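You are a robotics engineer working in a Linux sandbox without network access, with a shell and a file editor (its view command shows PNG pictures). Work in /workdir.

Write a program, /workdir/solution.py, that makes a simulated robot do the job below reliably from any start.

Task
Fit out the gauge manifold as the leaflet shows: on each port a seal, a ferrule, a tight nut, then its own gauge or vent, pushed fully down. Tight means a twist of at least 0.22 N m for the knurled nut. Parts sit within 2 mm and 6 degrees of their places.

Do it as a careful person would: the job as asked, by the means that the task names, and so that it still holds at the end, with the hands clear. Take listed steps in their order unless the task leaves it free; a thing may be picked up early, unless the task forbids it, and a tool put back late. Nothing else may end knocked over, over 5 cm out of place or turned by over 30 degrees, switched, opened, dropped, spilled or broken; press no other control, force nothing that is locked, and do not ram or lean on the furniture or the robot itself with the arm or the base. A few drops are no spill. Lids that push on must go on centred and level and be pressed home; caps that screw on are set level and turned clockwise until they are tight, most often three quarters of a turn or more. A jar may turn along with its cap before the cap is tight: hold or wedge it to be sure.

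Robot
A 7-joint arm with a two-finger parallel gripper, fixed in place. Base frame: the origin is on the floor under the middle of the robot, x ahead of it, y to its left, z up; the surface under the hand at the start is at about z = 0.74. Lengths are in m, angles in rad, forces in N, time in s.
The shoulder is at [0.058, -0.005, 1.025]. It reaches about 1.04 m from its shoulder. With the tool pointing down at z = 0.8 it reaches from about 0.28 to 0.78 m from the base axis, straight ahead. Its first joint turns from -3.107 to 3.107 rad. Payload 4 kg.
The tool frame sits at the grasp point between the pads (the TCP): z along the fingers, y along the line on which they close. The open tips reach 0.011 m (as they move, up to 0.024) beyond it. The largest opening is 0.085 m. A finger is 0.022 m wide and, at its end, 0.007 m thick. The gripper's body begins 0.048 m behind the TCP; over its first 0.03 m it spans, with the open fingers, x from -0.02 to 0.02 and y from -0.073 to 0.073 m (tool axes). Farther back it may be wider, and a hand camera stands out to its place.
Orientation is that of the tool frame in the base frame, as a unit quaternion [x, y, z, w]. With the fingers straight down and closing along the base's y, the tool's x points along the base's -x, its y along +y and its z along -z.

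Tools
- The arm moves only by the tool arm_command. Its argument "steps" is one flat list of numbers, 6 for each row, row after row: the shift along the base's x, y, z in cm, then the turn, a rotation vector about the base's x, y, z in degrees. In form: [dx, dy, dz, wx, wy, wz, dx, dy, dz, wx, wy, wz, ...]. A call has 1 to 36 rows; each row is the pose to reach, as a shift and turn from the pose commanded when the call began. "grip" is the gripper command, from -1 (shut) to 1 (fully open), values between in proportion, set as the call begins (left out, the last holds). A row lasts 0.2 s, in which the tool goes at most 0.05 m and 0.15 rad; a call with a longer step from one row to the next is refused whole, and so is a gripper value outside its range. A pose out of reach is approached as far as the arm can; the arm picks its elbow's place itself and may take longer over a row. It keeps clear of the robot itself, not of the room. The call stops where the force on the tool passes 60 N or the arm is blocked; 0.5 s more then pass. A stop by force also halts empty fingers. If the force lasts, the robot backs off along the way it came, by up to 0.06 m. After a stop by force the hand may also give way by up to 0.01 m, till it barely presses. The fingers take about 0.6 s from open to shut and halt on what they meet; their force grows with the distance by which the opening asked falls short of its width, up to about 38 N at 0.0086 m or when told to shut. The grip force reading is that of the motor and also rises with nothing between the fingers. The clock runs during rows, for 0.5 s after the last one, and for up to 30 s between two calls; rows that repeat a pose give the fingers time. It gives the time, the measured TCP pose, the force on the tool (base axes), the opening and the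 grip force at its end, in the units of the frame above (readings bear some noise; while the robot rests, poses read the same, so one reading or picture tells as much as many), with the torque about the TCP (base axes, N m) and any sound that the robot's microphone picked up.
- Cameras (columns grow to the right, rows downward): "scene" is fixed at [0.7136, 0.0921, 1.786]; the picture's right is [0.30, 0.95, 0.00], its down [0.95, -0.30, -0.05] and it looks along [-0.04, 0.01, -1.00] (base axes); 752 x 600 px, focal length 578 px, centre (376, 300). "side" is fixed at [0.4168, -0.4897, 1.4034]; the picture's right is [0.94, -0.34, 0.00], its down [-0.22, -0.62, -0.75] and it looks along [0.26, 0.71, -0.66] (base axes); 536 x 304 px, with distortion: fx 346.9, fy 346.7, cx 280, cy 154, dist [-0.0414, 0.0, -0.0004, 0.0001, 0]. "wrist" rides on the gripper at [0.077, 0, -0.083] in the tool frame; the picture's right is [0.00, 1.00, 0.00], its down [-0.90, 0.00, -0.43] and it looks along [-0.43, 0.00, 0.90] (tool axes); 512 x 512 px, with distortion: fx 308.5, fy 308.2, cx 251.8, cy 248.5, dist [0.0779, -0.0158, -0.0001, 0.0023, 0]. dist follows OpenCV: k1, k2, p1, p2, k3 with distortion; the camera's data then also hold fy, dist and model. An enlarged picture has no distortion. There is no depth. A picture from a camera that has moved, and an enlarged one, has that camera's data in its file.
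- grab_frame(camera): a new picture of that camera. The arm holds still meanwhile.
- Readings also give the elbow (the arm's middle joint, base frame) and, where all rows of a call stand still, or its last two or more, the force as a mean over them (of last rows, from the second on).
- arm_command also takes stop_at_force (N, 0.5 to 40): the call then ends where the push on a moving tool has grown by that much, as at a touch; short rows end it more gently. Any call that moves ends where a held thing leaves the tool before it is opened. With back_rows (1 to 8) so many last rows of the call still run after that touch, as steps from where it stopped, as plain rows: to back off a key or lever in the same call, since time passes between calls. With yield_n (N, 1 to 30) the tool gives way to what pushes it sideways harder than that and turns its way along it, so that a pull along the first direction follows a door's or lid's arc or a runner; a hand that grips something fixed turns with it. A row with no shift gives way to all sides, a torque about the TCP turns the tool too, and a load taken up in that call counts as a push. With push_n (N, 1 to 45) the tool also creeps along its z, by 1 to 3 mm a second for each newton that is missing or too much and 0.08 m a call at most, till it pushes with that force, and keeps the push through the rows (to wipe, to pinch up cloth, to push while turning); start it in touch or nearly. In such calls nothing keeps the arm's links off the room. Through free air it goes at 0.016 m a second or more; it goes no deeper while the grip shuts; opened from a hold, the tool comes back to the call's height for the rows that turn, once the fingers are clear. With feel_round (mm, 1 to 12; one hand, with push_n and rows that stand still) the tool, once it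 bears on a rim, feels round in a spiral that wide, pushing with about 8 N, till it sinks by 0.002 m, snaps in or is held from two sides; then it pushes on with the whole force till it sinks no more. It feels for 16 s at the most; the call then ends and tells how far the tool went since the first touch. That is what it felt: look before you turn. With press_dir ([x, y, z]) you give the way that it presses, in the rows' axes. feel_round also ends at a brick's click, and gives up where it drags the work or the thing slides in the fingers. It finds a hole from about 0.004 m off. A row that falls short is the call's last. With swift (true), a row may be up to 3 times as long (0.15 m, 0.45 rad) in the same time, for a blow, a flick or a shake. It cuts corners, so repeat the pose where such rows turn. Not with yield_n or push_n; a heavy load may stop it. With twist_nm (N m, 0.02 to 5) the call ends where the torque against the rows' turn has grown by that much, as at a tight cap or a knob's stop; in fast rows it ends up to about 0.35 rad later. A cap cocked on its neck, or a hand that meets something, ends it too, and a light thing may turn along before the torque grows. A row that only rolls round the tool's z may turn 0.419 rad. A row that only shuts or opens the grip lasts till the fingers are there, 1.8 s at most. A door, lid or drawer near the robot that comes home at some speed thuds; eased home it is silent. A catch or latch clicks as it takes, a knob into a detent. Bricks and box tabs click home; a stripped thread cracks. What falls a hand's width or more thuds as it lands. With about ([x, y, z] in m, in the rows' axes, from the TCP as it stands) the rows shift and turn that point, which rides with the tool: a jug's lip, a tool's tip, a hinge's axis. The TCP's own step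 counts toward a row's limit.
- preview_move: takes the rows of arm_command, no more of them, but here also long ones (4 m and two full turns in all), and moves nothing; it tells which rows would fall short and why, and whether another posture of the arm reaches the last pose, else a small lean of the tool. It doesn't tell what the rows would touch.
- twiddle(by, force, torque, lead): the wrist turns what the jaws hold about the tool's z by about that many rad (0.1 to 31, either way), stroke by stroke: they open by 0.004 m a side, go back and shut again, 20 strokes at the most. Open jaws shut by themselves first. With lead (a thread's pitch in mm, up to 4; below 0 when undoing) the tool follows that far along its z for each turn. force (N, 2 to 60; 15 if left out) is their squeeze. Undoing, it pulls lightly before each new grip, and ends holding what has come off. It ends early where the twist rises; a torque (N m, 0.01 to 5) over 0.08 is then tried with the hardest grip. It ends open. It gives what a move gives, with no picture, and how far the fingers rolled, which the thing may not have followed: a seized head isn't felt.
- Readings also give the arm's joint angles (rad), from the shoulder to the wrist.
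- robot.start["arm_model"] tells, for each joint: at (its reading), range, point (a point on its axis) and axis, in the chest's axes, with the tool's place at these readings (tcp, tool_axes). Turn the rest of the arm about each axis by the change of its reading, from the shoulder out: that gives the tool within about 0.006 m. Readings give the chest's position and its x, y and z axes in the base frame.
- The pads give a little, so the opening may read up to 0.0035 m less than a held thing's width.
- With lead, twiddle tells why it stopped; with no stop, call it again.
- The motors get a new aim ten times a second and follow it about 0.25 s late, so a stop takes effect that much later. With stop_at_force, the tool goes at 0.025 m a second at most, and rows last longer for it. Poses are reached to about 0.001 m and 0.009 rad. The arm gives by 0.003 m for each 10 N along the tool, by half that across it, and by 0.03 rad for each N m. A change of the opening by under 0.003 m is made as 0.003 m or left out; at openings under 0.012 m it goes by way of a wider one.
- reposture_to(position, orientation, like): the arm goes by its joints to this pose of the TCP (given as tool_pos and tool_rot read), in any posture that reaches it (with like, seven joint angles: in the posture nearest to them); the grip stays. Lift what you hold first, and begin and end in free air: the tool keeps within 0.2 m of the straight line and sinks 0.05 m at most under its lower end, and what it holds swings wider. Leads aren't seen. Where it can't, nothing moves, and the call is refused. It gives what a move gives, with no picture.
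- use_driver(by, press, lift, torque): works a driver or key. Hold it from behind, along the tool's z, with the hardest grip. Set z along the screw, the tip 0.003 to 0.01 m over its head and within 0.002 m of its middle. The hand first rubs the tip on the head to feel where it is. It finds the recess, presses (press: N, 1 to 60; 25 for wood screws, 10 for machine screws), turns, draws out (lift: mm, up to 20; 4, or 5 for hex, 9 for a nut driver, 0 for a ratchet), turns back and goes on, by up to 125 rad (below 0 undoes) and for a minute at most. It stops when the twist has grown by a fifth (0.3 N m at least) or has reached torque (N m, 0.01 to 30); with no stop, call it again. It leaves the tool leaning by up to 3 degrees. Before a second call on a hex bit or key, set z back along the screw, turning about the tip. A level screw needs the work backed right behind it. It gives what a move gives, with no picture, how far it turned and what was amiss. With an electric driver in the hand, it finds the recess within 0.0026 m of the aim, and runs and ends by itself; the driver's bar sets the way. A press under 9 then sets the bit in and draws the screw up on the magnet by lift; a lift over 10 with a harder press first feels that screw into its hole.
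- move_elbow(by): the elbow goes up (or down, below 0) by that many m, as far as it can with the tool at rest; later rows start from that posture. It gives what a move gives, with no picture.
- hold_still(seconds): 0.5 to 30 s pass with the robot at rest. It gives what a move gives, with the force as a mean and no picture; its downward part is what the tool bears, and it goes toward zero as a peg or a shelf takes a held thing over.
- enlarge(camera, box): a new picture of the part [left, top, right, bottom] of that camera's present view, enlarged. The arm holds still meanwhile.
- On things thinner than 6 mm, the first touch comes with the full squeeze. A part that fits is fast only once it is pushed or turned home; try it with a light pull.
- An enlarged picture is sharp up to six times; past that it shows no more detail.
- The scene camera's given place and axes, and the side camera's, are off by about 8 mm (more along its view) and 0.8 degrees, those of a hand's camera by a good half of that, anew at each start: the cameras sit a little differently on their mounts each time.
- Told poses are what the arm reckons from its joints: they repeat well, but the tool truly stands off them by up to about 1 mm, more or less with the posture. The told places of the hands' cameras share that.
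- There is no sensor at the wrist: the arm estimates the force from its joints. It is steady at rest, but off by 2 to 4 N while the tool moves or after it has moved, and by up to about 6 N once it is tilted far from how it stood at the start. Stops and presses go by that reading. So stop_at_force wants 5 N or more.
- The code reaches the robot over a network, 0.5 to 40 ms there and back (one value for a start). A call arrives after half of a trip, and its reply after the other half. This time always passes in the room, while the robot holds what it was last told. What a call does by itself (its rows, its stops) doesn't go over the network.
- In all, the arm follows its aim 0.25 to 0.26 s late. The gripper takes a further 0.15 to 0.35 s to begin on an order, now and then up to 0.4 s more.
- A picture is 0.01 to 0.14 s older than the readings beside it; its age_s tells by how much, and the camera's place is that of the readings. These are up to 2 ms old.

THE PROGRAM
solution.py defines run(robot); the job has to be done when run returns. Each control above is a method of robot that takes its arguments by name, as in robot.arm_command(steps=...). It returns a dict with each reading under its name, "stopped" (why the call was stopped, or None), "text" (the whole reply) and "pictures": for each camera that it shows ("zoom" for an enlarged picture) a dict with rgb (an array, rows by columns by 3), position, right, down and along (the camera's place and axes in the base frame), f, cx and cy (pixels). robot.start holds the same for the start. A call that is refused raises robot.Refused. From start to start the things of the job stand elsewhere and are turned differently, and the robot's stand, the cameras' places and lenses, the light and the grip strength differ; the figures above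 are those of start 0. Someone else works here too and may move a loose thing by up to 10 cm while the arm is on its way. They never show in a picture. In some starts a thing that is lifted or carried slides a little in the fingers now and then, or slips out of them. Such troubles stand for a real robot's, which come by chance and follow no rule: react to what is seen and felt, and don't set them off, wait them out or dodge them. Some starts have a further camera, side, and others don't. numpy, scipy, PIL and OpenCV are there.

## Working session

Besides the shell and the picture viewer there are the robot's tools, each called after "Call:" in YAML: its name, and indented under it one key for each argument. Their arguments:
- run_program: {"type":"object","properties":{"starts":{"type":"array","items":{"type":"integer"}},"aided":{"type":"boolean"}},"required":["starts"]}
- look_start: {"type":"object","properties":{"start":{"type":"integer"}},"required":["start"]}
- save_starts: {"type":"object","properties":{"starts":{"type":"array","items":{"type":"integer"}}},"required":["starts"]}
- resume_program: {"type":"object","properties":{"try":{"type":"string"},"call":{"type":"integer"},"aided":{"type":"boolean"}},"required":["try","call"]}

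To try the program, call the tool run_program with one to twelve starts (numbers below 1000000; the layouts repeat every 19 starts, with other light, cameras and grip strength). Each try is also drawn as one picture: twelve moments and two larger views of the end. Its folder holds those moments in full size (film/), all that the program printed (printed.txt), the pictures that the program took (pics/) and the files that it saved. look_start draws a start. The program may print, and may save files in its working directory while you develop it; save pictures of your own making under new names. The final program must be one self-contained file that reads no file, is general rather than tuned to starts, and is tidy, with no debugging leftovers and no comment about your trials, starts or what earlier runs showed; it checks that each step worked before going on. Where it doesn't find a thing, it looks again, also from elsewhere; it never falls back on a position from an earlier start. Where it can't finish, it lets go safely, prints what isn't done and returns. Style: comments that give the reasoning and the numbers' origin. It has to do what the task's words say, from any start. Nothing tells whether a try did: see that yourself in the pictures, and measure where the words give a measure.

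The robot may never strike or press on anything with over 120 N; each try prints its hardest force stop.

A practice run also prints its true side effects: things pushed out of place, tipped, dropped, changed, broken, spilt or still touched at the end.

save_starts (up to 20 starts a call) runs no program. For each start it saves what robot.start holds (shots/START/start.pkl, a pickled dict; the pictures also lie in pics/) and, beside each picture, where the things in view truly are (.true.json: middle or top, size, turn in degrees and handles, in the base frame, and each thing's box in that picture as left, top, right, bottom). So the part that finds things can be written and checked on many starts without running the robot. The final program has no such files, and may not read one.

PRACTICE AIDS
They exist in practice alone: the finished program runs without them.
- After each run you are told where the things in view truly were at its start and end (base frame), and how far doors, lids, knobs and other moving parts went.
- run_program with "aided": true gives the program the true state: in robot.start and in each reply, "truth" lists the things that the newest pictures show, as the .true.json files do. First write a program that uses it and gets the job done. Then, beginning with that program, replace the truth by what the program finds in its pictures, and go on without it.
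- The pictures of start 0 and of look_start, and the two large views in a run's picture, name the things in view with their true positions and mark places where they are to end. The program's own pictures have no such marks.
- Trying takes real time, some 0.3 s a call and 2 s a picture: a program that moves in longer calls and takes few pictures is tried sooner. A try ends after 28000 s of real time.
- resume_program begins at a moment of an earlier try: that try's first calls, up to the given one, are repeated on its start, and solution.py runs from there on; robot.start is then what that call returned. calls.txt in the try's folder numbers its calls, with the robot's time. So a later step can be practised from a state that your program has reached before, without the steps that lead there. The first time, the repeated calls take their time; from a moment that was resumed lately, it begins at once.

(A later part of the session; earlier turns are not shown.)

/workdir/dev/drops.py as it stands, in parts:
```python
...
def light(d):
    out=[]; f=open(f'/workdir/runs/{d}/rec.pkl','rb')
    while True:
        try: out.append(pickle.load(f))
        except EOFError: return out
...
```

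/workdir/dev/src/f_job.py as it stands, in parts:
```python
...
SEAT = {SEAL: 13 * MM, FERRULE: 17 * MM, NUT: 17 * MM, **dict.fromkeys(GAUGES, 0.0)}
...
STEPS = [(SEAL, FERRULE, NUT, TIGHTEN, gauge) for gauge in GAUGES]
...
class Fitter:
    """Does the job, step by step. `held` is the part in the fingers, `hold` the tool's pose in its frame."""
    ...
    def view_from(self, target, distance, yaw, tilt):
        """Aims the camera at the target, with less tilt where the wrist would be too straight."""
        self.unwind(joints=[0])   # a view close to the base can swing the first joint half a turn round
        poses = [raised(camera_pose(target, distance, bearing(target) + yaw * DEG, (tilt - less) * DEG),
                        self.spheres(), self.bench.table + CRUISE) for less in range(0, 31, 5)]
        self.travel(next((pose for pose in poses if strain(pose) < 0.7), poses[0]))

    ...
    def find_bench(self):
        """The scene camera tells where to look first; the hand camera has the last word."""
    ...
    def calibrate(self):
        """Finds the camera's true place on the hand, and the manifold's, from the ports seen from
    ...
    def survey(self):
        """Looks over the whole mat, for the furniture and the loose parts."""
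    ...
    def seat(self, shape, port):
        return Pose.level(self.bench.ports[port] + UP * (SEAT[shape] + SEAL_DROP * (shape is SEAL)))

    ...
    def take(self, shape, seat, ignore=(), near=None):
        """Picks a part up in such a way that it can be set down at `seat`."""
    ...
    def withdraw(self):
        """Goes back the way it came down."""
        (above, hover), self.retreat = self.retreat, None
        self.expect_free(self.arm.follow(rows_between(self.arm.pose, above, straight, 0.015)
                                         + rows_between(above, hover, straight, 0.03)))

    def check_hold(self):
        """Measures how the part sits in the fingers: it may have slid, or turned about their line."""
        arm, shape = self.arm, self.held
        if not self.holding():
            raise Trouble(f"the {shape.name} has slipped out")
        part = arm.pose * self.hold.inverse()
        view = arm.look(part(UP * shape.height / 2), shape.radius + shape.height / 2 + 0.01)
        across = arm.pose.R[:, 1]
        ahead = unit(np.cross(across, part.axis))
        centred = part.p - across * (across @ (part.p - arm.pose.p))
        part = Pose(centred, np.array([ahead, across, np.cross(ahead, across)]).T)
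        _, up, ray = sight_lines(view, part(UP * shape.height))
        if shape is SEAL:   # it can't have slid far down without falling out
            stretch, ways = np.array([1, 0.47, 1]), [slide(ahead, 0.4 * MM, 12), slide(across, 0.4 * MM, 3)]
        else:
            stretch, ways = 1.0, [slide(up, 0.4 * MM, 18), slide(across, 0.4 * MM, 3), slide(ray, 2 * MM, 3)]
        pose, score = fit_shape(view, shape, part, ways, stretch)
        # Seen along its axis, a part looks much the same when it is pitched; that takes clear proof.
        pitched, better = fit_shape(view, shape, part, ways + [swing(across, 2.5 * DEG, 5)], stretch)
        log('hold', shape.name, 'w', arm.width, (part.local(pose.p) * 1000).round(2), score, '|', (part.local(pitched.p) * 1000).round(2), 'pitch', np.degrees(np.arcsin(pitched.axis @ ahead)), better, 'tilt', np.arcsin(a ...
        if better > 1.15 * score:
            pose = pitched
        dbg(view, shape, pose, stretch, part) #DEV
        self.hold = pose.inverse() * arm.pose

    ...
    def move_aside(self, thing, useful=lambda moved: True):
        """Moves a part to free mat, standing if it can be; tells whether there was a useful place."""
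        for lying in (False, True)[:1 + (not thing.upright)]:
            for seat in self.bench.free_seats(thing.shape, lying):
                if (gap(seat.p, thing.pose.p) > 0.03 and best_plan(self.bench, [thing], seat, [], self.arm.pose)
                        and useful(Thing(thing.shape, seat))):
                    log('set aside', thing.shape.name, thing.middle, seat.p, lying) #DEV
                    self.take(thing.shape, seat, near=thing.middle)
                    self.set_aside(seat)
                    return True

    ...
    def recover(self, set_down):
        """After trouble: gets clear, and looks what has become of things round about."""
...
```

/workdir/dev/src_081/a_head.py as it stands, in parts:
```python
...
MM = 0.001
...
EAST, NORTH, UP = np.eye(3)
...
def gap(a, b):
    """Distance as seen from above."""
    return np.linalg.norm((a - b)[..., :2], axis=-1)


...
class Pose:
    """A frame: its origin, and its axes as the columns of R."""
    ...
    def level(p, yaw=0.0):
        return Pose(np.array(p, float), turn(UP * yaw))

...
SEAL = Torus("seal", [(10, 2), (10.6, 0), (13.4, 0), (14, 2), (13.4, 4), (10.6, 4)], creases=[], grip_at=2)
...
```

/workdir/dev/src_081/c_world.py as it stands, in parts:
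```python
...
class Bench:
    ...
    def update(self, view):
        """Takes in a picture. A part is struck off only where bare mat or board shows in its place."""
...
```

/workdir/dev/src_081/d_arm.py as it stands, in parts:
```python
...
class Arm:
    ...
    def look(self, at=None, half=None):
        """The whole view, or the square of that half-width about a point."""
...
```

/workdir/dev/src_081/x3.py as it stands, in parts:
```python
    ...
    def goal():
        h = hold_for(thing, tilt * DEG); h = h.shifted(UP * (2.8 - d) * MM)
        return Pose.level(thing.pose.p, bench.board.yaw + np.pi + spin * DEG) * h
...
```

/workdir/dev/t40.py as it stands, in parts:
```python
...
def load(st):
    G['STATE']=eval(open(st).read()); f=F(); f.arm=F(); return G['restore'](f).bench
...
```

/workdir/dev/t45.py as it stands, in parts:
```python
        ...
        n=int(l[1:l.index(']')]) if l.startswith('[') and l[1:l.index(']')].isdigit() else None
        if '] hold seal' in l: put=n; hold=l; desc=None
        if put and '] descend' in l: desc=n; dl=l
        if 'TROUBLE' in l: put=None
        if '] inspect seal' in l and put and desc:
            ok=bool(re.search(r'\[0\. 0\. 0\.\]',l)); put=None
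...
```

```bash
cd /workdir; ls runs | cut -d_ -f1 | uniq -c | awk '{printf "%s:%s ", $2, $1}'; echo; for r in runs/00[1-9]_*; do echo == $r; head -c 700 $r/printed.txt; done 2>/dev/null | head -150 | cut -c1-200
```

```text
002:1 003:1 004:1 005:1 006:1 007:1 008:1 009:1 010:1 011:1 012:1 013:1 016:4 017:2 018:2 019:1 020:1 021:1 022:1 023:1 024:1 025:1 026:2 027:1 028:1 029:8 030:1 031:10 032:1 033:1 034:12 035:8 036:12 037:1 038:12 039:12 040:1 041:6 042:1 043:1 044:1 045:1 046:1 047:1 048:1 049:1 050:1 051:12 052:1 053:12 054:12 055:12 056:2 057:8 058:12 059:1 060:1 061:6 062:4 063:12 064:12 065:2 066:4 067:4 068:8 069:2 070:1 071:1 072:2 073:1 074:1 075:1 076:1 077:10 078:1 079:1 080:12 081:12 082:12 083:2 084:1 085:1 086:1 087:1 088:1 089:1 090:1 
== runs/002_start0
dict_keys(['stopped', 'text', 'time_s', 'tool_pos', 'tool_rot', 'ft_force', 'moment', 'width', 'gripper_force', 'joint angles', 'elbow', 'chest position', 'chest axes', 'truth', 'pictures', 'arm_model
[{'name': 'rubber seal', 'centre': [0.741, -0.128, 0.757], 'size': [0.028, 0.028, 0.004], 'yaw': -98.0, 'tilt': 0, 'foot_top_z': [0.755, 0.759]}, {'name': 'brass ferrule', 'centre': [0.728, 0.135, 0.7
[0.6803, 0.1, 0.9997] [0.002, 0.953, 0.0, 0.302] [-0.227, 0.536, -0.688, 1.621, 0.897, 0.649, 2.234] None
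[0.705, 0.0536, 0.899] [0.0, 0.994, -0.001, -0.106] [0.047, 1.3, -0.679, 0.115, 0.637, 1.962, 3.016] None
[0.6717, 0.0532, 0.9065] [0.001, 0.993, 0.001, 0.114] [-0.309, 0.82, -0.787, 1.346, 0.717, 1.016, 2.562] None
[0.6268, 0.053, 0.8926] [0.002, 0.914, 0.0, 0.407] [-0.377, 0.681, -0.749, 2.173, 2.332, 0.675, 0.873] None
[0.5427, 0.0134, 0.9776] [-0.002, 0.993, 0.001, 0.116] [-0.677, 0.539, -1.07, 1.705, 0.637, 1.005, 2.564] None
[0.4978, 0.0742, 0.8254] [0.001, 0.959, 0.001, 0.282] [-0.201, 0.616, -0.627, 2.375, 2.185, 0.586, 0.78] None
[0.5608, 0.0968, 0.8367] [0.001, 0.96, 0.001, 0.2== runs/004_start0
would fall short: row 1 (row 1: joint 6 at its end (1 is at the shoulder); short by 0.167 m and 0.0 rad; no clear posture reaches the last pose from here)
{'stopped': None, 'text': 'would fall short: row 1, 2 (row 1: joint 6, 7 at its end (1 is at the shoulder); short by 0.001 m and 0.227 rad; another posture of the arm reaches the last pose)', 'would f
grip 0.0280 [0.5998, 0.0003, 1.0002] F [-1.0, -0.8, -0.3] M [0.29, 0.0, -0.06] w 0.028 0.0 q [-0.061, 0.59, -0.11, 1.194, 0.061, 1.361, -0.04] 
go [ 0.55 -0.03  0.78] [0.5503, -0.0299, 0.7798] F [0.3, 1.3, -1.6] M [-0.02, -0.04, -0.18] w 0.028 0.1 q [-0.094, 0.761, -0.051, 1.684, 0.058, 0.7, -0.127] 
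go [ 0.55 -0.03  0.76] [0.55, -0.0304, 0.7632] F [0.9, 0.7, -0.9] M [0.0, 0.28, -0.08] w 0.028 0.0 q [-0.094, 0.791, -0.049, 1.691, 0.059, 0.661, -0.126] stopped in row 20: the force on the tool chang
time_s: 14.3
tool_pos: [0.55, -0.0304, 0.7632]
tool_rot: [0.998, -0.07, -0.001, 0.001]
ft_forc== runs/006_start0
[ 0.69  -0.061  0.757] -0.004 0.026
go [ 0.69   -0.061   0.7762] [0.6898, -0.0609, 0.7766] F [-0.1, 0.2, -1.7] M [0.16, 0.11, 0.07] w 0.0403 0.1 q [-0.115, 1.03, -0.044, 1.061, 0.049, 1.054, -0.07] 
grip 0.0260 [0.6898, -0.0609, 0.7766] F [0.1, 0.4, -1.4] M [0.14, 0.13, 0.07] w 0.0269 0.7 q [-0.115, 1.03, -0.044, 1.061, 0.049, 1.052, -0.07] 
   TRUTH rubber seal [0.69, -0.062, 0.757] 0 -98.0 [0.755, 0.759] [0.028, 0.028, 0.004]
go [ 0.69  -0.061  0.817] [0.6904, -0.0608, 0.8172] F [-1.1, 1.0, -4.1] M [0.06, -0.16, -0.02] w 0.0264 0.0 q [-0.119, 0.977, -0.047, 1.033, 0.042, 1.129, -0.068] 
   TRUTH rubber seal [0.69, -0.062, 0.757] 0 -98.0 [0.755, 0.759] [0.028, 0.028, 0.004]
grip 0.0400 [0.6== runs/007_start0
[ 0.69  -0.061  0.757] -0.004 0.024
go [ 0.69   -0.061   0.7762] [0.6902, -0.0609, 0.7772] F [0.6, 0.6, -2.2] M [0.14, 0.29, 0.0] w 0.0403 0.0 q [-0.119, 1.026, -0.047, 1.065, 0.044, 1.049, -0.068] 
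grip 0.0240 [0.6902, -0.0609, 0.7773] F [1.2, 0.6, -2.4] M [0.16, 0.39, 0.02] w 0.024 0.8 q [-0.119, 1.026, -0.047, 1.065, 0.044, 1.049, -0.068] 
   TRUTH rubber seal [0.69, -0.062, 0.757] 0 -98.0 [0.755, 0.759] [0.028, 0.028, 0.004]
go [ 0.69  -0.061  0.817] [0.6895, -0.0611, 0.8174] F [1.2, -0.3, -1.2] M [0.19, 0.28, -0.12] w 0.0237 0.1 q [-0.12, 0.974, -0.047, 1.04, 0.042, 1.126, -0.066] 
   TRUTH rubber seal [0.689, -0.062, 0.757] 0 -98.0 [0.755, 0.759] [0.028, 0.028, 0.004]
grip 0.0400 [0.69== runs/008_start0
go [ 0.69   -0.0615  0.7762] [0.6898, -0.0614, 0.7765] F [0.7, 0.7, -2.0] M [0.15, 0.28, 0.01] w 0.0403 0.1 q [-0.122, 1.03, -0.051, 1.059, 0.045, 1.054, -0.061] 
grip 0.0190 [0.6898, -0.0613, 0.7766] F [0.4, 0.7, -2.2] M [0.15, 0.21, -0.01] w 0.0184 2.3 q [-0.122, 1.03, -0.051, 1.061, 0.045, 1.054, -0.061] 
   TRUTH rubber seal [0.69, -0.062, 0.868] 3 -98.0 [0.865, 0.871]
   TRUTH rubber seal [0.683, 0.04, 0.866] 3 -90.0 [0.863, 0.869]
go [0.6839 0.0404 0.8396] [0.6842, 0.0404, 0.84] F [-0.1, 0.3, -1.6] M [0.05, 0.22, -0.03] w 0.0184 2.4 q [0.019, 0.937, -0.099, 1.049, 0.089, 1.161, -0.112] 
   TRUTH rubber seal [0.684, 0.039, 0.821] 3 -90.0 [0.818, 0.823]
grip 0.0340 [0.6843, 0.0403, 0.841== runs/009_start0
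dict_keys(['stopped', 'text', 'time_s', 'tool_pos', 'tool_rot', 'ft_force', 'moment', 'width', 'gripper_force', 'joint angles', 'elbow', 'chest position', 'chest axes', '2.98 times; it has an f, cx an
go [0.6845 0.0404 0.8331] [0.684, 0.0412, 0.833] F [-0.9, 1.1, -0.8] M [-0.05, -0.05, -0.03] w 0.0611 0.1 q [0.155, 0.937, 0.209, 1.075, -0.188, 1.141, -0.995] 
go [0.6845 0.0404 0.8331] [0.6851, 0.0399, 0.8334] F [0.3, 0.8, -0.5] M [-0.07, 0.26, 0.03] w 0.0611 0.2 q [-0.028, 0.953, -0.206, 1.052, 0.183, 1.15, 0.614] 
grip 0.0000 [0.6846, 0.0404, 0.8335] F [1.6, 4.3, -0.6] M [-0.17, 0.35, 0.02] w 0.0408 37.9 q [-0.03, 0.953, -0.208, 1.054, 0.1
```

```bash
cd /workdir; for r in runs/008_* runs/01[0-9]_* runs/02[0-8]_*; do if grep -q "zerr\|TRUTH rubber" $r/printed.txt $r/log.txt 2>/dev/null; then echo == $r; grep -h "zerr\|TRUTH rubber\|^grip" $r/printed.txt | cut -c1-150 | head -30; fi; done
```

```text
== runs/008_start0
grip 0.0190 [0.6898, -0.0613, 0.7766] F [0.4, 0.7, -2.2] M [0.15, 0.21, -0.01] w 0.0184 2.3 q [-0.122, 1.03, -0.051, 1.061, 0.045, 1.054, -0.061] 
   TRUTH rubber seal [0.69, -0.062, 0.868] 3 -98.0 [0.865, 0.871]
   TRUTH rubber seal [0.683, 0.04, 0.866] 3 -90.0 [0.863, 0.869]
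   TRUTH rubber seal [0.684, 0.039, 0.821] 3 -90.0 [0.818, 0.823]
grip 0.0340 [0.6843, 0.0403, 0.841] F [-1.7, 0.5, -2.5] M [0.0, -0.02, -0.01] w 0.0339 0.1 q [0.021, 0.935, -0.098, 1.047, 0.087, 1.164, -0.12] 
   TRUTH rubber seal [0.685, 0.039, 0.811] 0 -95.0 [0.808, 0.813]
   TRUTH rubber seal [0.685, 0.039, 0.811] 0 -95.0 [0.809, 0.813]
grip 0.0220 [0.5113, 0.0612, 0.7671] F [-0.3, 1.0, 0.8] M [0.01, 0.02, 0.04] w 0.0269 18.4 q [0.072, 0.733, -0.087, 1.826, 0.101, 0.581, -0.22] 
   TRUTH rubber seal [0.685, 0.039, 0.811] 0 -95.0 [0.809, 0.813]
   TRUTH rubber seal [0.685, 0.039, 0.811] 0 -95.0 [0.809, 0.813]
   TRUTH rubber seal [0.685, 0.039, 0.811] 0 -95.0 [0.809, 0.813]
grip 0.0360 [0.684, 0.0411, 0.8416] F [1.4, 0.9, -0.6] M [0.0, 0.16, 0.05] w 0.036 0.0 q [0.026, 0.934, -0.08, 1.049, 0.066, 1.162, -0.098] 
   TRUTH rubber seal [0.685, 0.04, 0.811] 0 -96.0 [0.809, 0.813]
grip 0.0300 [0.5804, 0.0827, 0.7642] F [-0.2, 0.7, -1.2] M [0.13, 0.04, -0.01] w 0.0408 37.7 q [0.119, 0.845, -0.065, 1.555, 0.077, 0.744, -0.22] 
   TRUTH rubber seal [0.685, 0.04, 0.811] 0 -96.0 [0.809, 0.813]
   TRUTH rubber seal [0.685, 0.04, 0.811] 0 -96.0 [0.809, 0.813]
   TRUTH rubber seal [0.685, 0.04, 0.811] 0 -96.0 [0.809, 0.813]
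gripper_force: 0.0
   TRUTH rubber seal [0.685, 0.04, 0.811] 0 -96.0 [0.809, 0.813]
gripper_force: 0.1
   TRUTH rubber seal [0.685, 0.04, 0.811] 0 -96.0 [0.809, 0.813]
gripper_force: 0.0
   TRUTH rubber seal [0.685, 0.04, 0.811] 0 -96.0 [0.809, 0.813]
== runs/019_start0
d 6 w 19 spin 0 tilt 0 | zerr 0.1 w 17.6 17.6 F 3.0 [ 0.2 -0.7] pitch 1 score 5.1 8
d 6 w 21 spin 0 tilt 0 | zerr -0.4 w 22.1 21.1 F 0.1 [-0.4  0.3] pitch 18 score 0.4 17
d 6 w 22 spin 0 tilt 0 | zerr -0.8 w 22.7 22.4 F 0.1 [-3.4  0.4] pitch 31 score 0.4 26
d 6 w 23 spin 0 tilt 0 | zerr -0.9 w 23.7 23.7 F 0.0 [-2.   1.7] pitch 20 score 0.4 35
d 6 w 24 spin 0 tilt 0 | zerr -0.8 w 24.8 24.3 F 0.0 [3. 0.] pitch 6 score 0.3 44
d 8 w 21 spin 0 tilt 0 | zerr 0.9 w 21.1 21.1 F 1.1 [ 0.1 -0.3] pitch 1 score 5.1 53
d 4.3 w 23 spin 0 tilt 0 | zerr -0.9 w 23.7 22.7 F 0.1 [ 2.5 -0.8] pitch 17 score 0.5 64
d 4.3 w 22 spin 0 tilt 0 | zerr -1.6 w 22.7 22.1 F 0.1 [0.4 1.1] pitch 21 score 0.4 73
d 4.3 w 21 spin 0 tilt 0 | zerr -0.9 w 21.6 21.6 F 1.0 [-0.1  0.5] pitch 1 score 5.0 82
d 4.3 w 20 spin 0 tilt 0 | zerr 0.2 w 18.4 18.4 F 2.2 [ 0.4 -0.5] pitch 1 score 5.4 91
d 4.3 w 19 spin 0 tilt 0 | zerr 0.0 w 19.5 20.0 F 1.7 [-0.3  0.4] pitch 1 score 4.7 100
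d 3 w 24 spin 0 tilt 0 | zerr -0.1 w 24.0 23.7 F 0.0 [3.6 0.4] pitch -22 score 0.6 111
d 3 w 23 spin 0 tilt 0 | zerr -0.4 w 23.7 22.7 F 0.0 [3.6 0.1] pitch -19 score 0.7 120
d 3 w 22 spin 0 tilt 0 | zerr -0.6 w 22.1 22.1 F 0.0 [-1.2  0.7] pitch 20 score 0.4 129
d 3 w 21 spin 0 tilt 0 | zerr -0.4 w 21.1 21.1 F 1.2 [-0.1  0.3] pitch 1 score 6.4 138
d 2 w 25 spin 0 tilt 0 | zerr 0.5 w 25.6 25.3 F 0.1 [ 2.9 -0.1] pitch -8 score 0.5 149
d 2 w 24 spin 0 tilt 0 | zerr -0.5 w 24.8 24.3 F 0.1 [4.2 0.4] pitch -17 score 0.7 158
d 2 w 23 spin 0 tilt 0 | zerr 0.0 w 23.7 23.2 F 0.1 [4.4 0.5] pitch -17 score 0.8 167
d 2 w 22 spin 0 tilt 0 | zerr -0.8 w 22.7 22.7 F 0.7 [-1.6  0.2] pitch 2 score 5.8 176
d 2 w 21 spin 0 tilt 0 | zerr -0.7 w 20.8 20.8 F 0.2 [3.7 0.1] pitch -16 score 0.7 185
== runs/021_start0
o w 21 tilt 0 dz -1 | zerr 0.2 Fz 0 2 w 21.1 20.8 F 0.7 0.1 [3.9 0.1] pitch -9 score 0.5 9
o w 19 tilt 0 dz -1 | zerr -0.2 Fz -0 2 w 19.5 19.5 F 1.5 1.2 [ 0.7 -0.5] pitch 1 score 5.7 20
o w 22 tilt 0 dz -1 | zerr -0.1 Fz -0 2 w 22.7 22.4 F 1.0 0.1 [1.9 0.7] pitch 6 score 0.4 31
o w 14 tilt 0 dz -1 | zerr -0.0 Fz -1 4 w 15.7 15.7 F 5.2 5.6 [0.6 0.1] pitch 0 score 5.2 42
w w 0 tilt 45 dz 0.3 | zerr 0.1 Fz 2 1 w 2.4 2.4 F 31.7 32.0 [ 2.  -0.1] pitch 5 score 0.4 54
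w w 0 tilt 45 dz -0.5 | zerr 0.2 Fz 1 1 w 2.4 2.4 F 32.1 32.3 [ 1.4 -0.5] pitch -11 score 0.3 65
w w 0 tilt 30 dz 0 | zerr -0.1 Fz 0 0 w 2.4 2.4 F 32.0 32.0 [-4.3  1. ] pitch 23 score 0.4 76
w w 0 tilt 20 dz 0 | zerr 0.2 Fz 1 2 w 0.0 0.0 F 27.7 30.9 [-4.  -2.1] pitch 9 score 1.4 87
o w 21 tilt 45 dz -1 | zerr 3.2 Fz -1 0 w 21.6 21.1 F 0.8 1.0 [-1.4 -0.7] pitch -12 score 3.5 99
o w 19 tilt 20 dz -1 | zerr 0.8 Fz -0 3 w 19.5 19.2 F 1.9 0.0 [-4.1  1. ] pitch 21 score 1.2 110
o w 0 tilt 0 dz -1 | zerr 0.2 Fz 1 4 w 12.8 12.8 F 38.2 38.1 [ 0.1 -0.3] pitch 0 score 4.8 121
== runs/023_start0
d 2 w 4 spin 0 tilt 0 | zerr -0.0 w 13.1 13.1 F 33.4 [0.  0.3] pitch 1 score 5.2 9
d 1.5 w 4 spin 0 tilt 0 | zerr 0.5 w 3.5 3.5 F 0.1 [5.  0.2] pitch 11 score 0.5 19
d 1 w 4 spin 0 tilt 0 | zerr -0.0 w 3.2 3.2 F 0.0 [ 3.8 -0.5] pitch -28 score 0.4 29
d 0.5 w 4 spin 0 tilt 0 | zerr -0.3 w 4.8 4.5 F 0.0 [-0.6  1.4] pitch 7 score 0.7 39
d 0 w 4 spin 0 tilt 0 | zerr -0.2 w 3.2 3.2 F 0.0 [1.1 2.1] pitch -43 score 0.6 49
d 2.5 w 4 spin 90 tilt 0 | zerr 0.5 w 4.8 4.8 F 0.2 [ 3.9 -0.5] pitch -12 score 0.6 59
d 2 w 4 spin 90 tilt 0 | zerr -0.0 w 3.2 3.2 F 0.0 [ 3.5 -0.7] pitch -22 score 0.6 69
d 2.5 w 4 spin 60 tilt 0 | zerr 0.3 w 4.8 4.8 F 0.0 [-2.2 -0.1] pitch 8 score 0.2 79
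d 2.5 w 4 spin 30 tilt 0 | zerr 0.1 w 3.2 3.2 F 0.2 [ 2.8 -0.4] pitch -26 score 0.5 89
d 2 w 4 spin 45 tilt 0 | zerr 0.5 w 4.8 4.8 F 0.1 [ 3.  -1.2] pitch 9 score 0.8 99
d 2.5 w 4 spin 0 tilt 10 | zerr 0.0 w 2.9 3.5 F 0.0 [ 4.6 -0.1] pitch 21 score 0.4 111
d 2.5 w 4 spin 0 tilt 20 | zerr -0.3 w 2.4 0.3 F 0.1 [0. 0.] pitch 0 score 0.0 121
d 2.5 w 4 spin 0 tilt 30 | zerr 0.2 w 2.9 2.9 F 2.9 [-4.4  2.5] pitch -18 score 0.5 131
d 2.5 w 4 spin 0 tilt 45 | zerr 0.3 w 4.0 4.0 F 0.0 [-0.7 -0.9] pitch -3 score 0.4 141
d 2.5 w 4 spin 0 tilt 58 | zerr 0.3 w 4.0 4.0 F 0.0 [ 1.6 -1.1] pitch -17 score 0.9 151
== runs/024_start0
d 3 w 4 spin 90 tilt 0 | zerr 0.6 w 13.1 13.1 F 32.2 [0.1 0.2] pitch 1 score 5.5 9
== runs/025_start0
d 2.5 w 4 spin 90 tilt 0 | zerr 0.1 w 13.1 13.1 F 33.2 [ 0.5 -0.1] pitch 1 score 5.3 10
d 2.5 w 4 spin 70 tilt 0 | zerr -0.1 w 12.8 12.8 F 30.4 [-0.4  0.2] pitch 2 score 4.8 21
d 2.5 w 4 spin 50 tilt 0 | zerr 0.1 w 13.1 13.1 F 30.4 [ 0.2 -0. ] pitch 0 score 3.3 32
d 2.5 w 4 spin 35 tilt 0 | zerr 0.2 w 13.1 13.1 F 30.7 [ 0.5 -0.1] pitch 1 score 3.8 43
d 2.5 w 4 spin 20 tilt 0 | zerr -0.0 w 12.8 12.8 F 29.4 [-0.4  0.4] pitch 0 score 3.3 54
d 4.5 w 4 spin 0 tilt 10 | zerr 0.1 w 13.1 13.1 F 30.3 [0.3 0.1] pitch 1 score 6.5 67
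d 4.5 w 4 spin 0 tilt 20 | zerr -0.1 w 13.1 13.1 F 29.7 [0.3 0.1] pitch 2 score 6.1 78
d 4.5 w 4 spin 0 tilt 30 | zerr 0.0 w 13.1 13.1 F 30.2 [-0.7 -0.2] pitch 4 score 6.5 89
d 4.5 w 4 spin 0 tilt 45 | zerr 0.2 w 13.1 13.1 F 31.4 [-2.2  0.1] pitch -19 score 2.1 100
d 4.5 w 4 spin 0 tilt 58 | zerr 0.1 w 13.1 13.1 F 28.6 [ 0.7 -0.9] pitch -21 score 2.7 111
d 3 w 4 spin 0 tilt 0 | zerr -0.0 w 13.1 13.1 F 29.7 [ 0.1 -0.1] pitch 1 score 6.0 124
d 4 w 4 spin 0 tilt 0 | zerr 0.2 w 13.1 13.1 F 30.3 [ 0.4 -0.4] pitch 1 score 6.2 135
d 3 w 4 spin 8 tilt 0 | zerr 0.3 w 13.1 13.1 F 30.0 [0.4 0.1] pitch 1 score 4.0 146
```

```bash
cd /workdir; sed -n 1,150p dev/src/e_plan.py
```

```text
# ---------------------------------------------------------------------------------- planning

CRUISE = 0.125                 # over the table; the tallest loose gauge stands 0.110
# The fingers' angle to a part's axis, the likeliest first; from 90 on, they suit only what lies.
TILTS = np.array([0, 10, 20, -10, 30, -20, 40, -30, 50, 58, -40, 65, 72, -50, -58,
                  90, -90, -72, 105, -105, 120, -120, 135, -135]) * DEG
SPINS = np.arange(36) * 10 * DEG
STROKE_STEP = 5                # degrees
LIFTING_REACH = 0.87           # the shoulder can't lift the heaviest gauge from 0.92 m, and barely from 0.9


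def shut_width(shape):
    """The opening with the part in the fingers. The rubber seal holds only as a slim oval."""
    return 12.8 * MM if shape is SEAL else 2 * shape.radius


def open_width(shape):
    return 2 * shape.radius + (8 if shape in RINGS else 16) * MM


def straight_rise(shape):
    """How far the hand goes straight up or down at a part: a gauge's stem is 35 mm in its port."""
    return (22 if shape in RINGS else 45) * MM


def hold_for(shape, tilt, higher=0.0):
    """The tool's pose in the part's frame, closing along its y; `higher` makes the grasp less deep."""
    R, tip = attitude(0, tilt), tip_length(shut_width(shape))
    if shape in GAUGES:   # 9 mm of pad beyond the axis leave the tips clear of the table under a lying one
        return Pose(UP * shape.grip_at - R[:, 2] * (tip - 9 * MM + higher), R)
    # The pads' lowest corner stays over the port's rim, which the ferrule enters by 3 mm. The seal
    # flips out unless they reach down to its foot; much deeper, they would also grip its ridge.
    # Tilted, the corner moves in on the part's axis, so that the pads still bear from 1.5 mm over it.
    low = {SEAL: -2.2 if 0 < abs(tilt) < 35 * DEG else -0.8, FERRULE: 4, NUT: 3}[shape] * MM + higher
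    slope, side = max(np.tan(abs(tilt)), 0.01), -1 if tilt < 0 else 1
    behind = np.clip(1.5 * (1 / slope - slope), -5, 11 * np.cos(tilt)) * MM
    return Pose(np.array([-side * behind, 0, low]) - R @ [-side * 11 * MM, 0, tip], R)


def loaded(width, shape=None, hold=None):
    """The hand's spheres together with points on what it holds, which may brush what it lay against."""
    points, radii = hand_spheres(width)
    load = np.empty((0, 3)) if shape is None else part_corners(shape, hold.inverse())
    return np.vstack([points, load]), np.append(radii, np.full(len(load), -2 * MM))


def lowest(pose, spheres):
    return (pose(spheres[0])[:, 2] - spheres[1]).min()


def raised(pose, spheres, floor, way=UP):
    """The pose, lifted that way till all is over `floor` and drawn in as far as the reach asks."""
    pose = pose.shifted(way * max(0, floor - lowest(pose, spheres)) / way[2])
    wrist = wrist_of(pose)
    excess = gap(wrist, 0) - np.sqrt(max((STRETCH - 4 * MM) ** 2 - wrist[2] ** 2, 0.1))
    return pose.shifted(-max(excess, 0) * unit(wrist * [1, 1, 0]))


@dataclass
class Approach:
    """The way down to a grasp: from `hover` to `above`, and then straight to `goal`."""
    cost: float
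    hover: Pose
    above: Pose
    goal: Pose


def best_approach(bench, thing, hold, ignore, start):
    """Spins the hand round a part; gives the approach with the most room, or None."""
    shape, at = thing.shape, thing.pose
    empty, full = hand_spheres(open_width(shape)), loaded(shut_width(shape), shape, hold)
    on_ridge = shape is SEAL and not thing.askew and bench.on_board(at.p) and at.p[2] > bench.table + RIDGE_TOP / 2
    options, paths = [], []
    for spin in SPINS + (bench.board.yaw - at.yaw if on_ridge else 0):
        goal = at * Pose.level(np.zeros(3), spin) * hold
        # The fingers point downwards and close on a level line; round a lying gauge they may lean, for reach.
        lean = abs(goal.R[2, 1])
        if (goal.axis[2] > -0.25 or lean > (0.1 if shape in RINGS else 0.55)
                or lowest(goal, empty) < bench.table - 0.3 * MM or strain(goal) == np.inf):
            continue
        # A seal is best taken across its ridge; any other way, the tips bear on the ridge.
        on_top = on_ridge and abs(goal.R[:, 1] @ bench.board.R[:, 0]) > 0.1
        if on_top and lowest(goal, empty) < at.p[2] - 0.3 * MM:
            continue
        # What is too heavy to lift out there slides in along the table till it comes off.
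        excess = max(0, gap(goal.p, SHOULDER) - LIFTING_REACH) if shape is COLD_CATHODE else 0
        drawn = goal.shifted(-excess * unit(goal.axis * [1, 1, 0])) if excess else goal
        above = drawn.shifted(UP * straight_rise(shape))
        # Rising partly backwards keeps the part in the camera's view.
        hover = raised(above, full, max(bench.table + CRUISE, at.p[2] + 0.06), unit(UP - goal.axis))
        cost = max(strain(pose) for pose in (goal, above, hover))
        if cost < np.inf:
            slant, detour = np.arccos(min(1, -goal.axis[2])), Rotation.from_matrix(hover.R @ start.R.T).magnitude()
            cost += 0.6 * slant + 0.4 * slant**2 + 0.05 * detour + 3 * lean + 0.7 * on_top
            cost += 3 * thing.steep * abs(np.sin(spin))
            options.append(Approach(cost, hover, above, goal))
            path = [straight(above, hover, share) for share in np.linspace(0, 1, 5)]
            paths.append([np.vstack([a(empty[0]), b(full[0])]) for a, b in zip([goal] + path, [above] + path)])
            if shape is COLD_CATHODE:
                slid = [straight(goal, drawn, k / 6) if excess else above for k in range(1, 6)]
                paths[-1] += [np.vstack([pose(empty[0]), pose(full[0])]) for pose in slid]
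            if thing.askew:   # the fingers must not shut on what it lies on
                paths[-1].append(np.vstack([goal(hand_spheres(shut_width(shape))[0]), above(full[0])]))
    if not options:
        return None
    ignore = [*ignore, bench.board] if on_ridge else ignore
    rooms = bench.clearance(np.array(paths), np.append(empty[1], full[1]), ignore).min(1)
    for option, room in zip(options, rooms):
        option.cost += 3 * max(0, 1 - room / (12 * MM)) ** 2
        option.room = room #DEV
    return min((o for o, room in zip(options, rooms) if room > 0.5 * MM), key=lambda o: o.cost, default=None)


@dataclass
class Plan:
    cost: float
    thing: Thing
    pick: Approach


def best_plan(bench, things, seat, ignore, start):
    """Which of these things to take, and how, so that it can be set down at `seat`."""
    best, shape = None, things[0].shape
    # Beside a bracket, a ring can still be taken by its upper part; a lying gauge leaves more room to lean.
    heights = {SEAL: [0], FERRULE: (0, 2.8), NUT: (0, 4.5, 10)}.get(shape, [0] if things[0].upright else (0, 4.5))
    for higher, tilt in lattice(np.array(heights) * MM, TILTS):
        cost = 0.6 * max(0, -tilt) + 2.5 * higher / min(shape.height, NUT.height)   # tilted back, the camera sees less
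        hold = hold_for(shape, tilt, higher)
        for thing in things:
            if best and best.cost < cost + 0.6 * abs(tilt) * (thing.upright + (seat.axis[2] > 0.7)):   # it can't win
                continue
            pick = best_approach(bench, thing, hold, [thing, *ignore], start)
            if pick is None or (best and best.cost < cost + pick.cost):
                continue
            put = best_approach(bench, Thing(shape, seat), hold, [thing, *ignore], pick.goal)
            total = put and cost + pick.cost + put.cost + 0.3 * gap(pick.hover.p, start.p)
            if put and (best is None or total < best.cost):
                best = Plan(total, thing, pick)
                best.put, best.tilt, best.higher = put, tilt, higher #DEV
    return best


def best_drag(bench, thing):
    """How the shut fingers can draw a ring towards more room: their approach and the shift, or None.
    Level tips only slide over a ring, so they hook one corner into its hole, and pull the way they lean."""
    spheres, shape, foot = hand_spheres(0), thing.shape, thing.pose.p
    shifts, shares = np.vstack([circle(0.025, n=12), circle(0.04, n=12)]), np.linspace(0, 1, 5)[:, None]
    rooms = bench.clearance((foot + UP * MM + shifts[:, None] * shares)[..., None, :], shape.radius, [thing])
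```

```bash
cd /workdir; sed -n 1,25p dev/drops.py; cat > dev/t46.py <<'E'
import sys; sys.path.insert(0,'dev')
from drops import *
from scipy.spatial.transform import Rotation
import pickle
rows=[]
for f in sorted(glob.glob('runs/*_start*/log.txt')):
    run=f.split('/')[1]
    try: R=light(run)
    except Exception: continue
    put=None
    for l in open(f):
        n=int(l[1:l.index(']')]) if l.startswith('[') and l[1:l.index(']')].isdigit() else None
        if '] hold seal' in l: put=n; hold=l; desc=None
        if put and '] descend' in l and not desc: desc=n; dl=l
        if 'TROUBLE' in l or 'set aside' in l: put=None
        if ('] inspect seal' in l or '] DROP' in l) and put and desc:
            p=np.array(R[desc][2]['tool_pos'])
            def seal(j):
                T=[t for t in R[j][2].get('truth') or [] if t['name'].startswith('rubber seal') and np.linalg.norm(np.array(t['centre'])-p)<0.045]
                return T[0] if T else None
            js=list(range(desc,n+1))
            rows.append(dict(run=run,desc=desc,hold=hold,dl=dl,l=l,T=[seal(j) for j in js],O=[{k:R[j][2].get(k) for k in('tool_pos','tool_rot','width','gripper_force','ft_force','time_s','stopped')} for j in js],K=[R[j][1].get('grip') for j in js]))
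            put=None
pickle.dump(rows,open('dev/rel.pkl','wb'))
print(len(rows), sum(r['T'][0] is not None for r in rows))
E
time python3 dev/t46.py
```

```text
import sys; sys.path.insert(0,'dev')
import pickle,glob,os,numpy as np,re
np.set_printoptions(precision=3,suppress=True,linewidth=200)
def light(d):
    out=[]; f=open(f'/workdir/runs/{d}/rec.pkl','rb')
    while True:
        try: out.append(pickle.load(f))
        except EOFError: return out
if __name__=='__main__':
  for run in [r[5:] for a in sys.argv[1:] for r in sorted(glob.glob(f'runs/{a}*')) if os.path.exists(r+'/rec.pkl')]:
    R=light(run)
    for i,(n,kw,o) in enumerate(R):
        if o.get('stopped') and 'left the tool' in o['stopped']:
            g=max(j for j in range(i) if R[j][0]=='arm_command' and 'grip' in R[j][1] and len(R[j][1]['steps'])==6)
            p0=np.array(R[g][2]['tool_pos'])
            name=[m for m in re.findall(r'\[(\d+)\] measure (\w+)',open(f'runs/{run}/log.txt').read()) if int(m[0])<=i][-1][1]
            def T(j): return [t for t in R[j][2].get('truth') or [] if name in t['name'] and 'board' not in t['name'] and not (name=='thermal' and 'couple' in t['name'])]
            before=[np.array(t['centre']) for j in range(max(0,g-40),g) for t in T(j) if np.linalg.norm(np.array(t['centre'])-p0)>0.06]
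            print(run,i,name,'t %.1f'%(o['time_s']-R[g][2]['time_s']),'calls',i-g,'from',p0,'to',np.array(o['tool_pos']),'w',R[g][2]['width'],R[g][2]['gripper_force'],'->',o['width'],o['stopped'][:17])
            seen=None
            for j in range(i,min(i+9,len(R))):
                now=[(t['centre'],t.get('tilt')) for t in T(j) if all(np.linalg.norm(b-t['centre'])>0.003 for b in before)]
                if now and now!=seen: print('      ',j,now); seen=now
621 607
real	0m9.425s
user	0m8.862s
sys	0m0.332s
```

```bash
cd /workdir; cat > dev/t47.py <<'E'
import pickle,numpy as np,collections,sys
from scipy.spatial.transform import Rotation
np.set_printoptions(precision=1,suppress=True,linewidth=220)
rows=pickle.load(open('dev/rel.pkl','rb'))
C=collections.defaultdict(lambda:[0,0,0,0]); out=[]
for r in rows:
    T,O=r['T'],r['O']
    if T[0] is None or T[-1] is None: continue
    ws=[o['width']*1000 for o,k in zip(O[1:3],r['K'][1:3]) if k is not None]
    mode='ease' if len(ws)==2 and ws[0]<25 else 'straight'
    dy=abs((T[-1]['yaw']-T[0]['yaw']+180)%360-180)
    tilt=T[-1]['tilt']
    kind='bad' if 3<tilt<177 else 'turned' if tilt>90 or dy>60 else 'ok'
    Rm=Rotation.from_quat(O[0]['tool_rot']).as_matrix(); p=np.array(O[0]['tool_pos'])
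    c=C[mode,r['run'][:3]]; c[0]+=1; c[1]+=kind=='bad'; c[2]+=kind=='turned'
    r.update(mode=mode,kind=kind,dy=dy,ws=ws,tooltilt=np.degrees(np.arcsin(Rm[2,0])),loc=(np.array(T[0]['centre'])-p)@Rm*1000,Rm=Rm)
    out.append(r)
if __name__=='__main__':
  for k,v in sorted(C.items()): print(k,v[:3],end='; ')
  print()
  for r in out:
    if r['kind']!='ok':
        T=r['T']
        print(r['run'],r['desc'],r['mode'],r['kind'],'tt %.0f'%r['tooltilt'],'w %.1f'%(r['O'][0]['width']*1000),np.array(r['ws']),'F',r['O'][0]['gripper_force'],r['O'][1]['gripper_force'],[t and (int(round(t['centre'][2]*1000)),t['tilt'],int(t['yaw'])) for t in T[:3]+T[-1:]])
E
python3 dev/t47.py
```

```text
('ease', '031') [39, 1, 0]; ('ease', '032') [1, 0, 0]; ('ease', '034') [46, 1, 1]; ('ease', '036') [40, 1, 9]; ('ease', '038') [50, 4, 3]; ('ease', '039') [43, 0, 0]; ('ease', '044') [1, 0, 0]; ('ease', '050') [1, 0, 0]; ('ease', '051') [49, 2, 0]; ('ease', '052') [1, 0, 0]; ('ease', '053') [48, 0, 2]; ('ease', '054') [49, 1, 0]; ('ease', '056') [8, 0, 0]; ('ease', '058') [49, 1, 1]; ('ease', '063') [49, 1, 2]; ('ease', '065') [8, 0, 0]; ('ease', '068') [24, 1, 3]; ('ease', '075') [1, 0, 0]; ('ease', '076') [1, 0, 0]; ('ease', '077') [33, 0, 5]; ('ease', '082') [23, 2, 0]; ('ease', '083') [8, 0, 0]; ('straight', '029') [4, 0, 0]; ('straight', '082') [24, 1, 0]; 
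031_start20 39 ease bad tt -1 w 12.9 [15.2 36.3] F 31.9 4.1 [(819, 2, -90), (814, 96, -72), (815, 43, 14), (815, 42, 15)]
034_start33 73 ease bad tt -0 w 12.8 [14.1 36. ] F 28.7 0.4 [(820, 2, -90), (816, 104, 157), (816, 111, 156), (816, 125, 144)]
034_start33 103 ease turned tt 0 w 12.5 [13.6 35.5] F 25.6 0.0 [(819, 180, 155), (811, 180, 159), (811, 180, 159), (811, 180, 159)]
036_start42 162 ease turned tt -1 w 12.3 [13.3 36. ] F 35.3 0.1 [(819, 179, -154), (811, 180, -154), (811, 180, -154), (811, 180, -154)]
036_start44 134 ease turned tt 0 w 13.2 [14. 36.] F 20.8 0.1 [(819, 180, 144), (811, 180, 146), (811, 180, 146), (811, 180, 146)]
036_start48 180 ease turned tt 0 w 13.2 [14.4 36.5] F 20.9 0.0 [(819, 179, 47), (811, 180, 53), (811, 180, 53), (811, 180, 53)]
036_start49 53 ease turned tt -2 w 12.8 [14. 36.] F 33.8 0.1 [(819, 178, 137), (811, 180, 127), (811, 180, 127), (811, 180, 127)]
036_start49 121 ease turned tt -2 w 12.4 [13.6 36.8] F 30.7 0.0 [(819, 178, -165), (811, 180, -165), (811, 180, -165), (811, 180, -165)]
036_start49 154 ease turned tt 0 w 12.8 [14. 36.] F 33.7 0.2 [(818, 180, -72), (811, 180, -71), (811, 180, -71), (811, 180, -71)]
036_start50 121 ease bad tt 0 w 13.2 [14.4 36.4] F 21.2 0.1 [(820, 1, -71), (817, 116, 60), (815, 142, 70), (815, 142, 70)]
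036_start56 184 ease turned tt -0 w 12.9 [14.  35.9] F 27.4 0.1 [(819, 180, -91), (811, 180, -92), (811, 180, -92), (811, 180, -92)]
036_start59 206 ease turned tt -1 w 12.5 [14.1 36. ] F 28.7 0.1 [(818, 178, -35), (811, 180, -35), (811, 180, -35), (811, 180, -35)]
036_start59 250 ease turned tt 0 w 12.5 [13.6 35.5] F 33.0 0.1 [(819, 179, 115), (811, 180, 109), (811, 180, 109), (811, 180, 109)]
038_start58 173 ease turned tt -1 w 12.7 [14.1 35.9] F 30.0 0.1 [(818, 178, -113), (811, 180, -115), (811, 180, -115), (811, 180, -115)]
038_start62 64 ease bad tt 0 w 13.2 [13.9 36. ] F 21.9 0.2 [(821, 1, -70), (816, 63, -74), (815, 47, -77), (815, 47, -77)]
038_start62 116 ease turned tt -0 w 13.2 [13.9 35.5] F 23.0 0.3 [(818, 179, 123), (811, 180, 117), (811, 180, 118), (811, 180, 118)]
038_start65 106 ease bad tt 0 w 12.7 [13.6 36.3] F 32.1 0.0 [(821, 4, -120), (816, 66, -119), (816, 50, -114), (816, 50, -114)]
038_start65 141 ease turned tt 0 w 13.3 [14.3 36.3] F 24.9 0.1 [(819, 179, 42), (811, 180, 39), (811, 180, 39), (811, 180, 39)]
038_start69 72 ease bad tt 0 w 13.2 [14.3 36.3] F 19.7 0.8 [(821, 0, -79), (817, 102, 147), (817, 104, 130), (816, 120, 118)]
038_start69 157 ease bad tt -0 w 10.3 [10.8 35.6] F 15.0 0.1 [(826, 134, 92), (826, 134, 92), (827, 134, 92), (879, 127, 117)]
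051_start109 112 ease bad tt -0 w 13.6 [14.4 36.4] F 18.7 0.1 [(819, 0, -92), (816, 107, -179), (816, 120, -179), (816, 120, -179)]
051_start120 94 ease bad tt 0 w 13.3 [13.3 36. ] F 22.3 0.0 [(819, 1, -70), (817, 83, -74), (816, 58, -61), (816, 56, -60)]
053_start129 101 ease turned tt -2 w 13.0 [13.7 36.7] F 32.6 0.1 [(818, 178, -134), (811, 180, -135), (811, 180, -135), (811, 180, -135)]
053_start130 68 ease turned tt 0 w 12.8 [22. 36.] F 26.6 0.2 [(819, 0, -60), (811, 180, -92), (811, 180, -92), (811, 180, -92)]
054_start133 43 ease bad tt -0 w 12.9 [17.1 36.1] F 31.7 0.9 [(819, 1, -93), (812, 73, -76), (817, 75, -72), (817, 75, -72)]
058_start1006 64 ease bad tt -1 w 13.2 [17.1 36. ] F 31.2 0.9 [(819, 1, -100), (815, 46, -99), (815, 46, -100), (815, 46, -100)]
058_start1006 99 ease turned tt 0 w 12.9 [15.9 36. ] F 34.9 0.1 [(820, 179, 57), (811, 180, 64), (811, 180, 64), (811, 180, 64)]
063_start157 139 ease turned tt -0 w 13.6 [17.6 36.4] F 17.4 0.0 [(819, 180, 42), (811, 180, 43), (811, 180, 43), (811, 180, 43)]
063_start171 80 ease bad tt -0 w 13.2 [17.2 36. ] F 26.7 0.0 [(819, 1, -80), (816, 85, -176), (817, 80, -168), (816, 65, -147)]
063_start171 115 ease turned tt 0 w 12.4 [16. 36.] F 25.2 0.1 [(819, 179, 105), (811, 180, 107), (811, 180, 108), (811, 180, 108)]
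068_start190 126 ease turned tt -2 w 12.7 [15.6 35.5] F 27.5 0.1 [(819, 178, 71), (811, 180, 72), (811, 180, 72), (811, 180, 72)]
068_start194 184 ease turned tt 0 w 12.7 [15.5 35.6] F 33.4 0.0 [(819, 179, -161), (811, 180, -161), (811, 180, -161), (811, 180, -161)]
068_start197 62 ease bad tt 0 w 13.3 [17.2 36. ] F 28.9 0.9 [(819, 0, -90), (815, 46, -88), (815, 46, -85), (815, 46, -85)]
068_start204 178 ease turned tt -0 w 12.7 [15.9 35.9] F 23.1 0.1 [(819, 180, 19), (811, 180, 17), (811, 180, 17), (811, 180, 17)]
077_start205 120 ease turned tt 0 w 13.5 [16.9 36.9] F 15.4 0.1 [(819, 180, 14), (811, 180, 11), (811, 180, 11), (811, 180, 11)]
077_start205 156 ease turned tt -0 w 12.7 [16.4 36.4] F 17.8 0.1 [(819, 180, -5), (811, 180, -4), (811, 180, -4), (811, 180, -4)]
077_start210 134 ease turned tt -0 w 13.6 [17.6 36.5] F 15.4 0.0 [(819, 180, -162), (811, 180, -164), (811, 180, -164), (811, 180, -164)]
077_start211 109 ease turned tt -1 w 13.2 [16.4 36.3] F 22.9 0.0 [(819, 179, 47), (811, 180, 47), (811, 180, 47), (811, 180, 47)]
077_start213 59 ease turned tt 0 w 13.6 [17.6 36.3] F 18.6 0.0 [(819, 180, -107), (811, 180, -105), (811, 180, -105), (811, 180, -105)]
082_start224 75 ease bad tt -0 w 13.1 [16.7 35.6] F 16.2 0.2 [(819, 0, -90), (815, 44, -91), (814, 35, -95), (814, 35, -95)]
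082_start225 60 straight bad tt -2 w 12.8 [35.9] F 29.7 0.1 [(824, 2, -60), (814, 23, -64), (814, 22, -62), (814, 22, -62)]
082_start225 76 ease bad tt 0 w 12.8 [16.  35.9] F 31.0 0.0 [(825, 1, -60), (813, 13, -62), (813, 13, -62), (813, 13, -62)]
```

```bash
cd /workdir; cat > dev/src/x26.py <<'E'

LIGHT = 18 * MM
def shut_width(shape): return LIGHT if shape is SEAL else 2 * shape.radius
def _work(f):
    global OFFSET
    arm = f.arm
    rng = np.random.default_rng(int(f.robot.start['pictures']['scene']['rgb'].sum()))
    f.find_bench(); any(f.calibrate() for _ in range(3)); f.survey(); bench = f.bench
    grip = arm.grip
    arm.grip = lambda w: grip(LIGHT if abs(w - LIGHT + 9 * MM) < 1e-6 else w)
    def let_go():
        f.err = (arm.pose.p - f.goal.p) @ arm.pose.R; f.w = arm.width
        arm.grip(36 * MM)
        f.held = None; f.withdraw()
    f.let_go = let_go
    descend = f.descend
    def _descend(goal, *a, **k):
        f.goal = goal; return descend(goal, *a, **k)
    f.descend = _descend
    for port in range(4):
        a = rng.uniform(0, 2 * np.pi); OFFSET = np.array([np.cos(a), np.sin(a), 0]) * 1.4 * MM * (port % 2)
        try:
            f.take(SEAL, f.seat(SEAL, port), [port]); f.put(port)
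        except Trouble as t:
            log('TROUBLE', t); f.held = None; arm.grip(36 * MM); f.recover(False); continue
        home = Pose.level(bench.ports[port] + UP * SEAT[SEAL])
        f.view_from(home(UP * 0.004), 0.19, 0, 20); view = arm.look(home(UP * 0.004), 0.04)
        log('DROP', f.w * 1000, ((OFFSET + f.err) * 1000).round(1), [(t['centre'][2], t['tilt']) for t in REC.last.get('truth') or [] if 'rubber seal' in t['name'] and gap(np.array(t['centre']), home.p) < 0.02])
    f.done = {(s, p) for p, ss in enumerate(STEPS) for s in ss}
Fitter.work = _work
E
sed -i 's/np.array(\[1, 0.47, 1\])/np.array([1, shut_width(SEAL) \/ (2 * SEAL.radius) + 0.013, 1])/' dev/src/f_job.py; dev/b.sh x26
```

```text
(no output)
```

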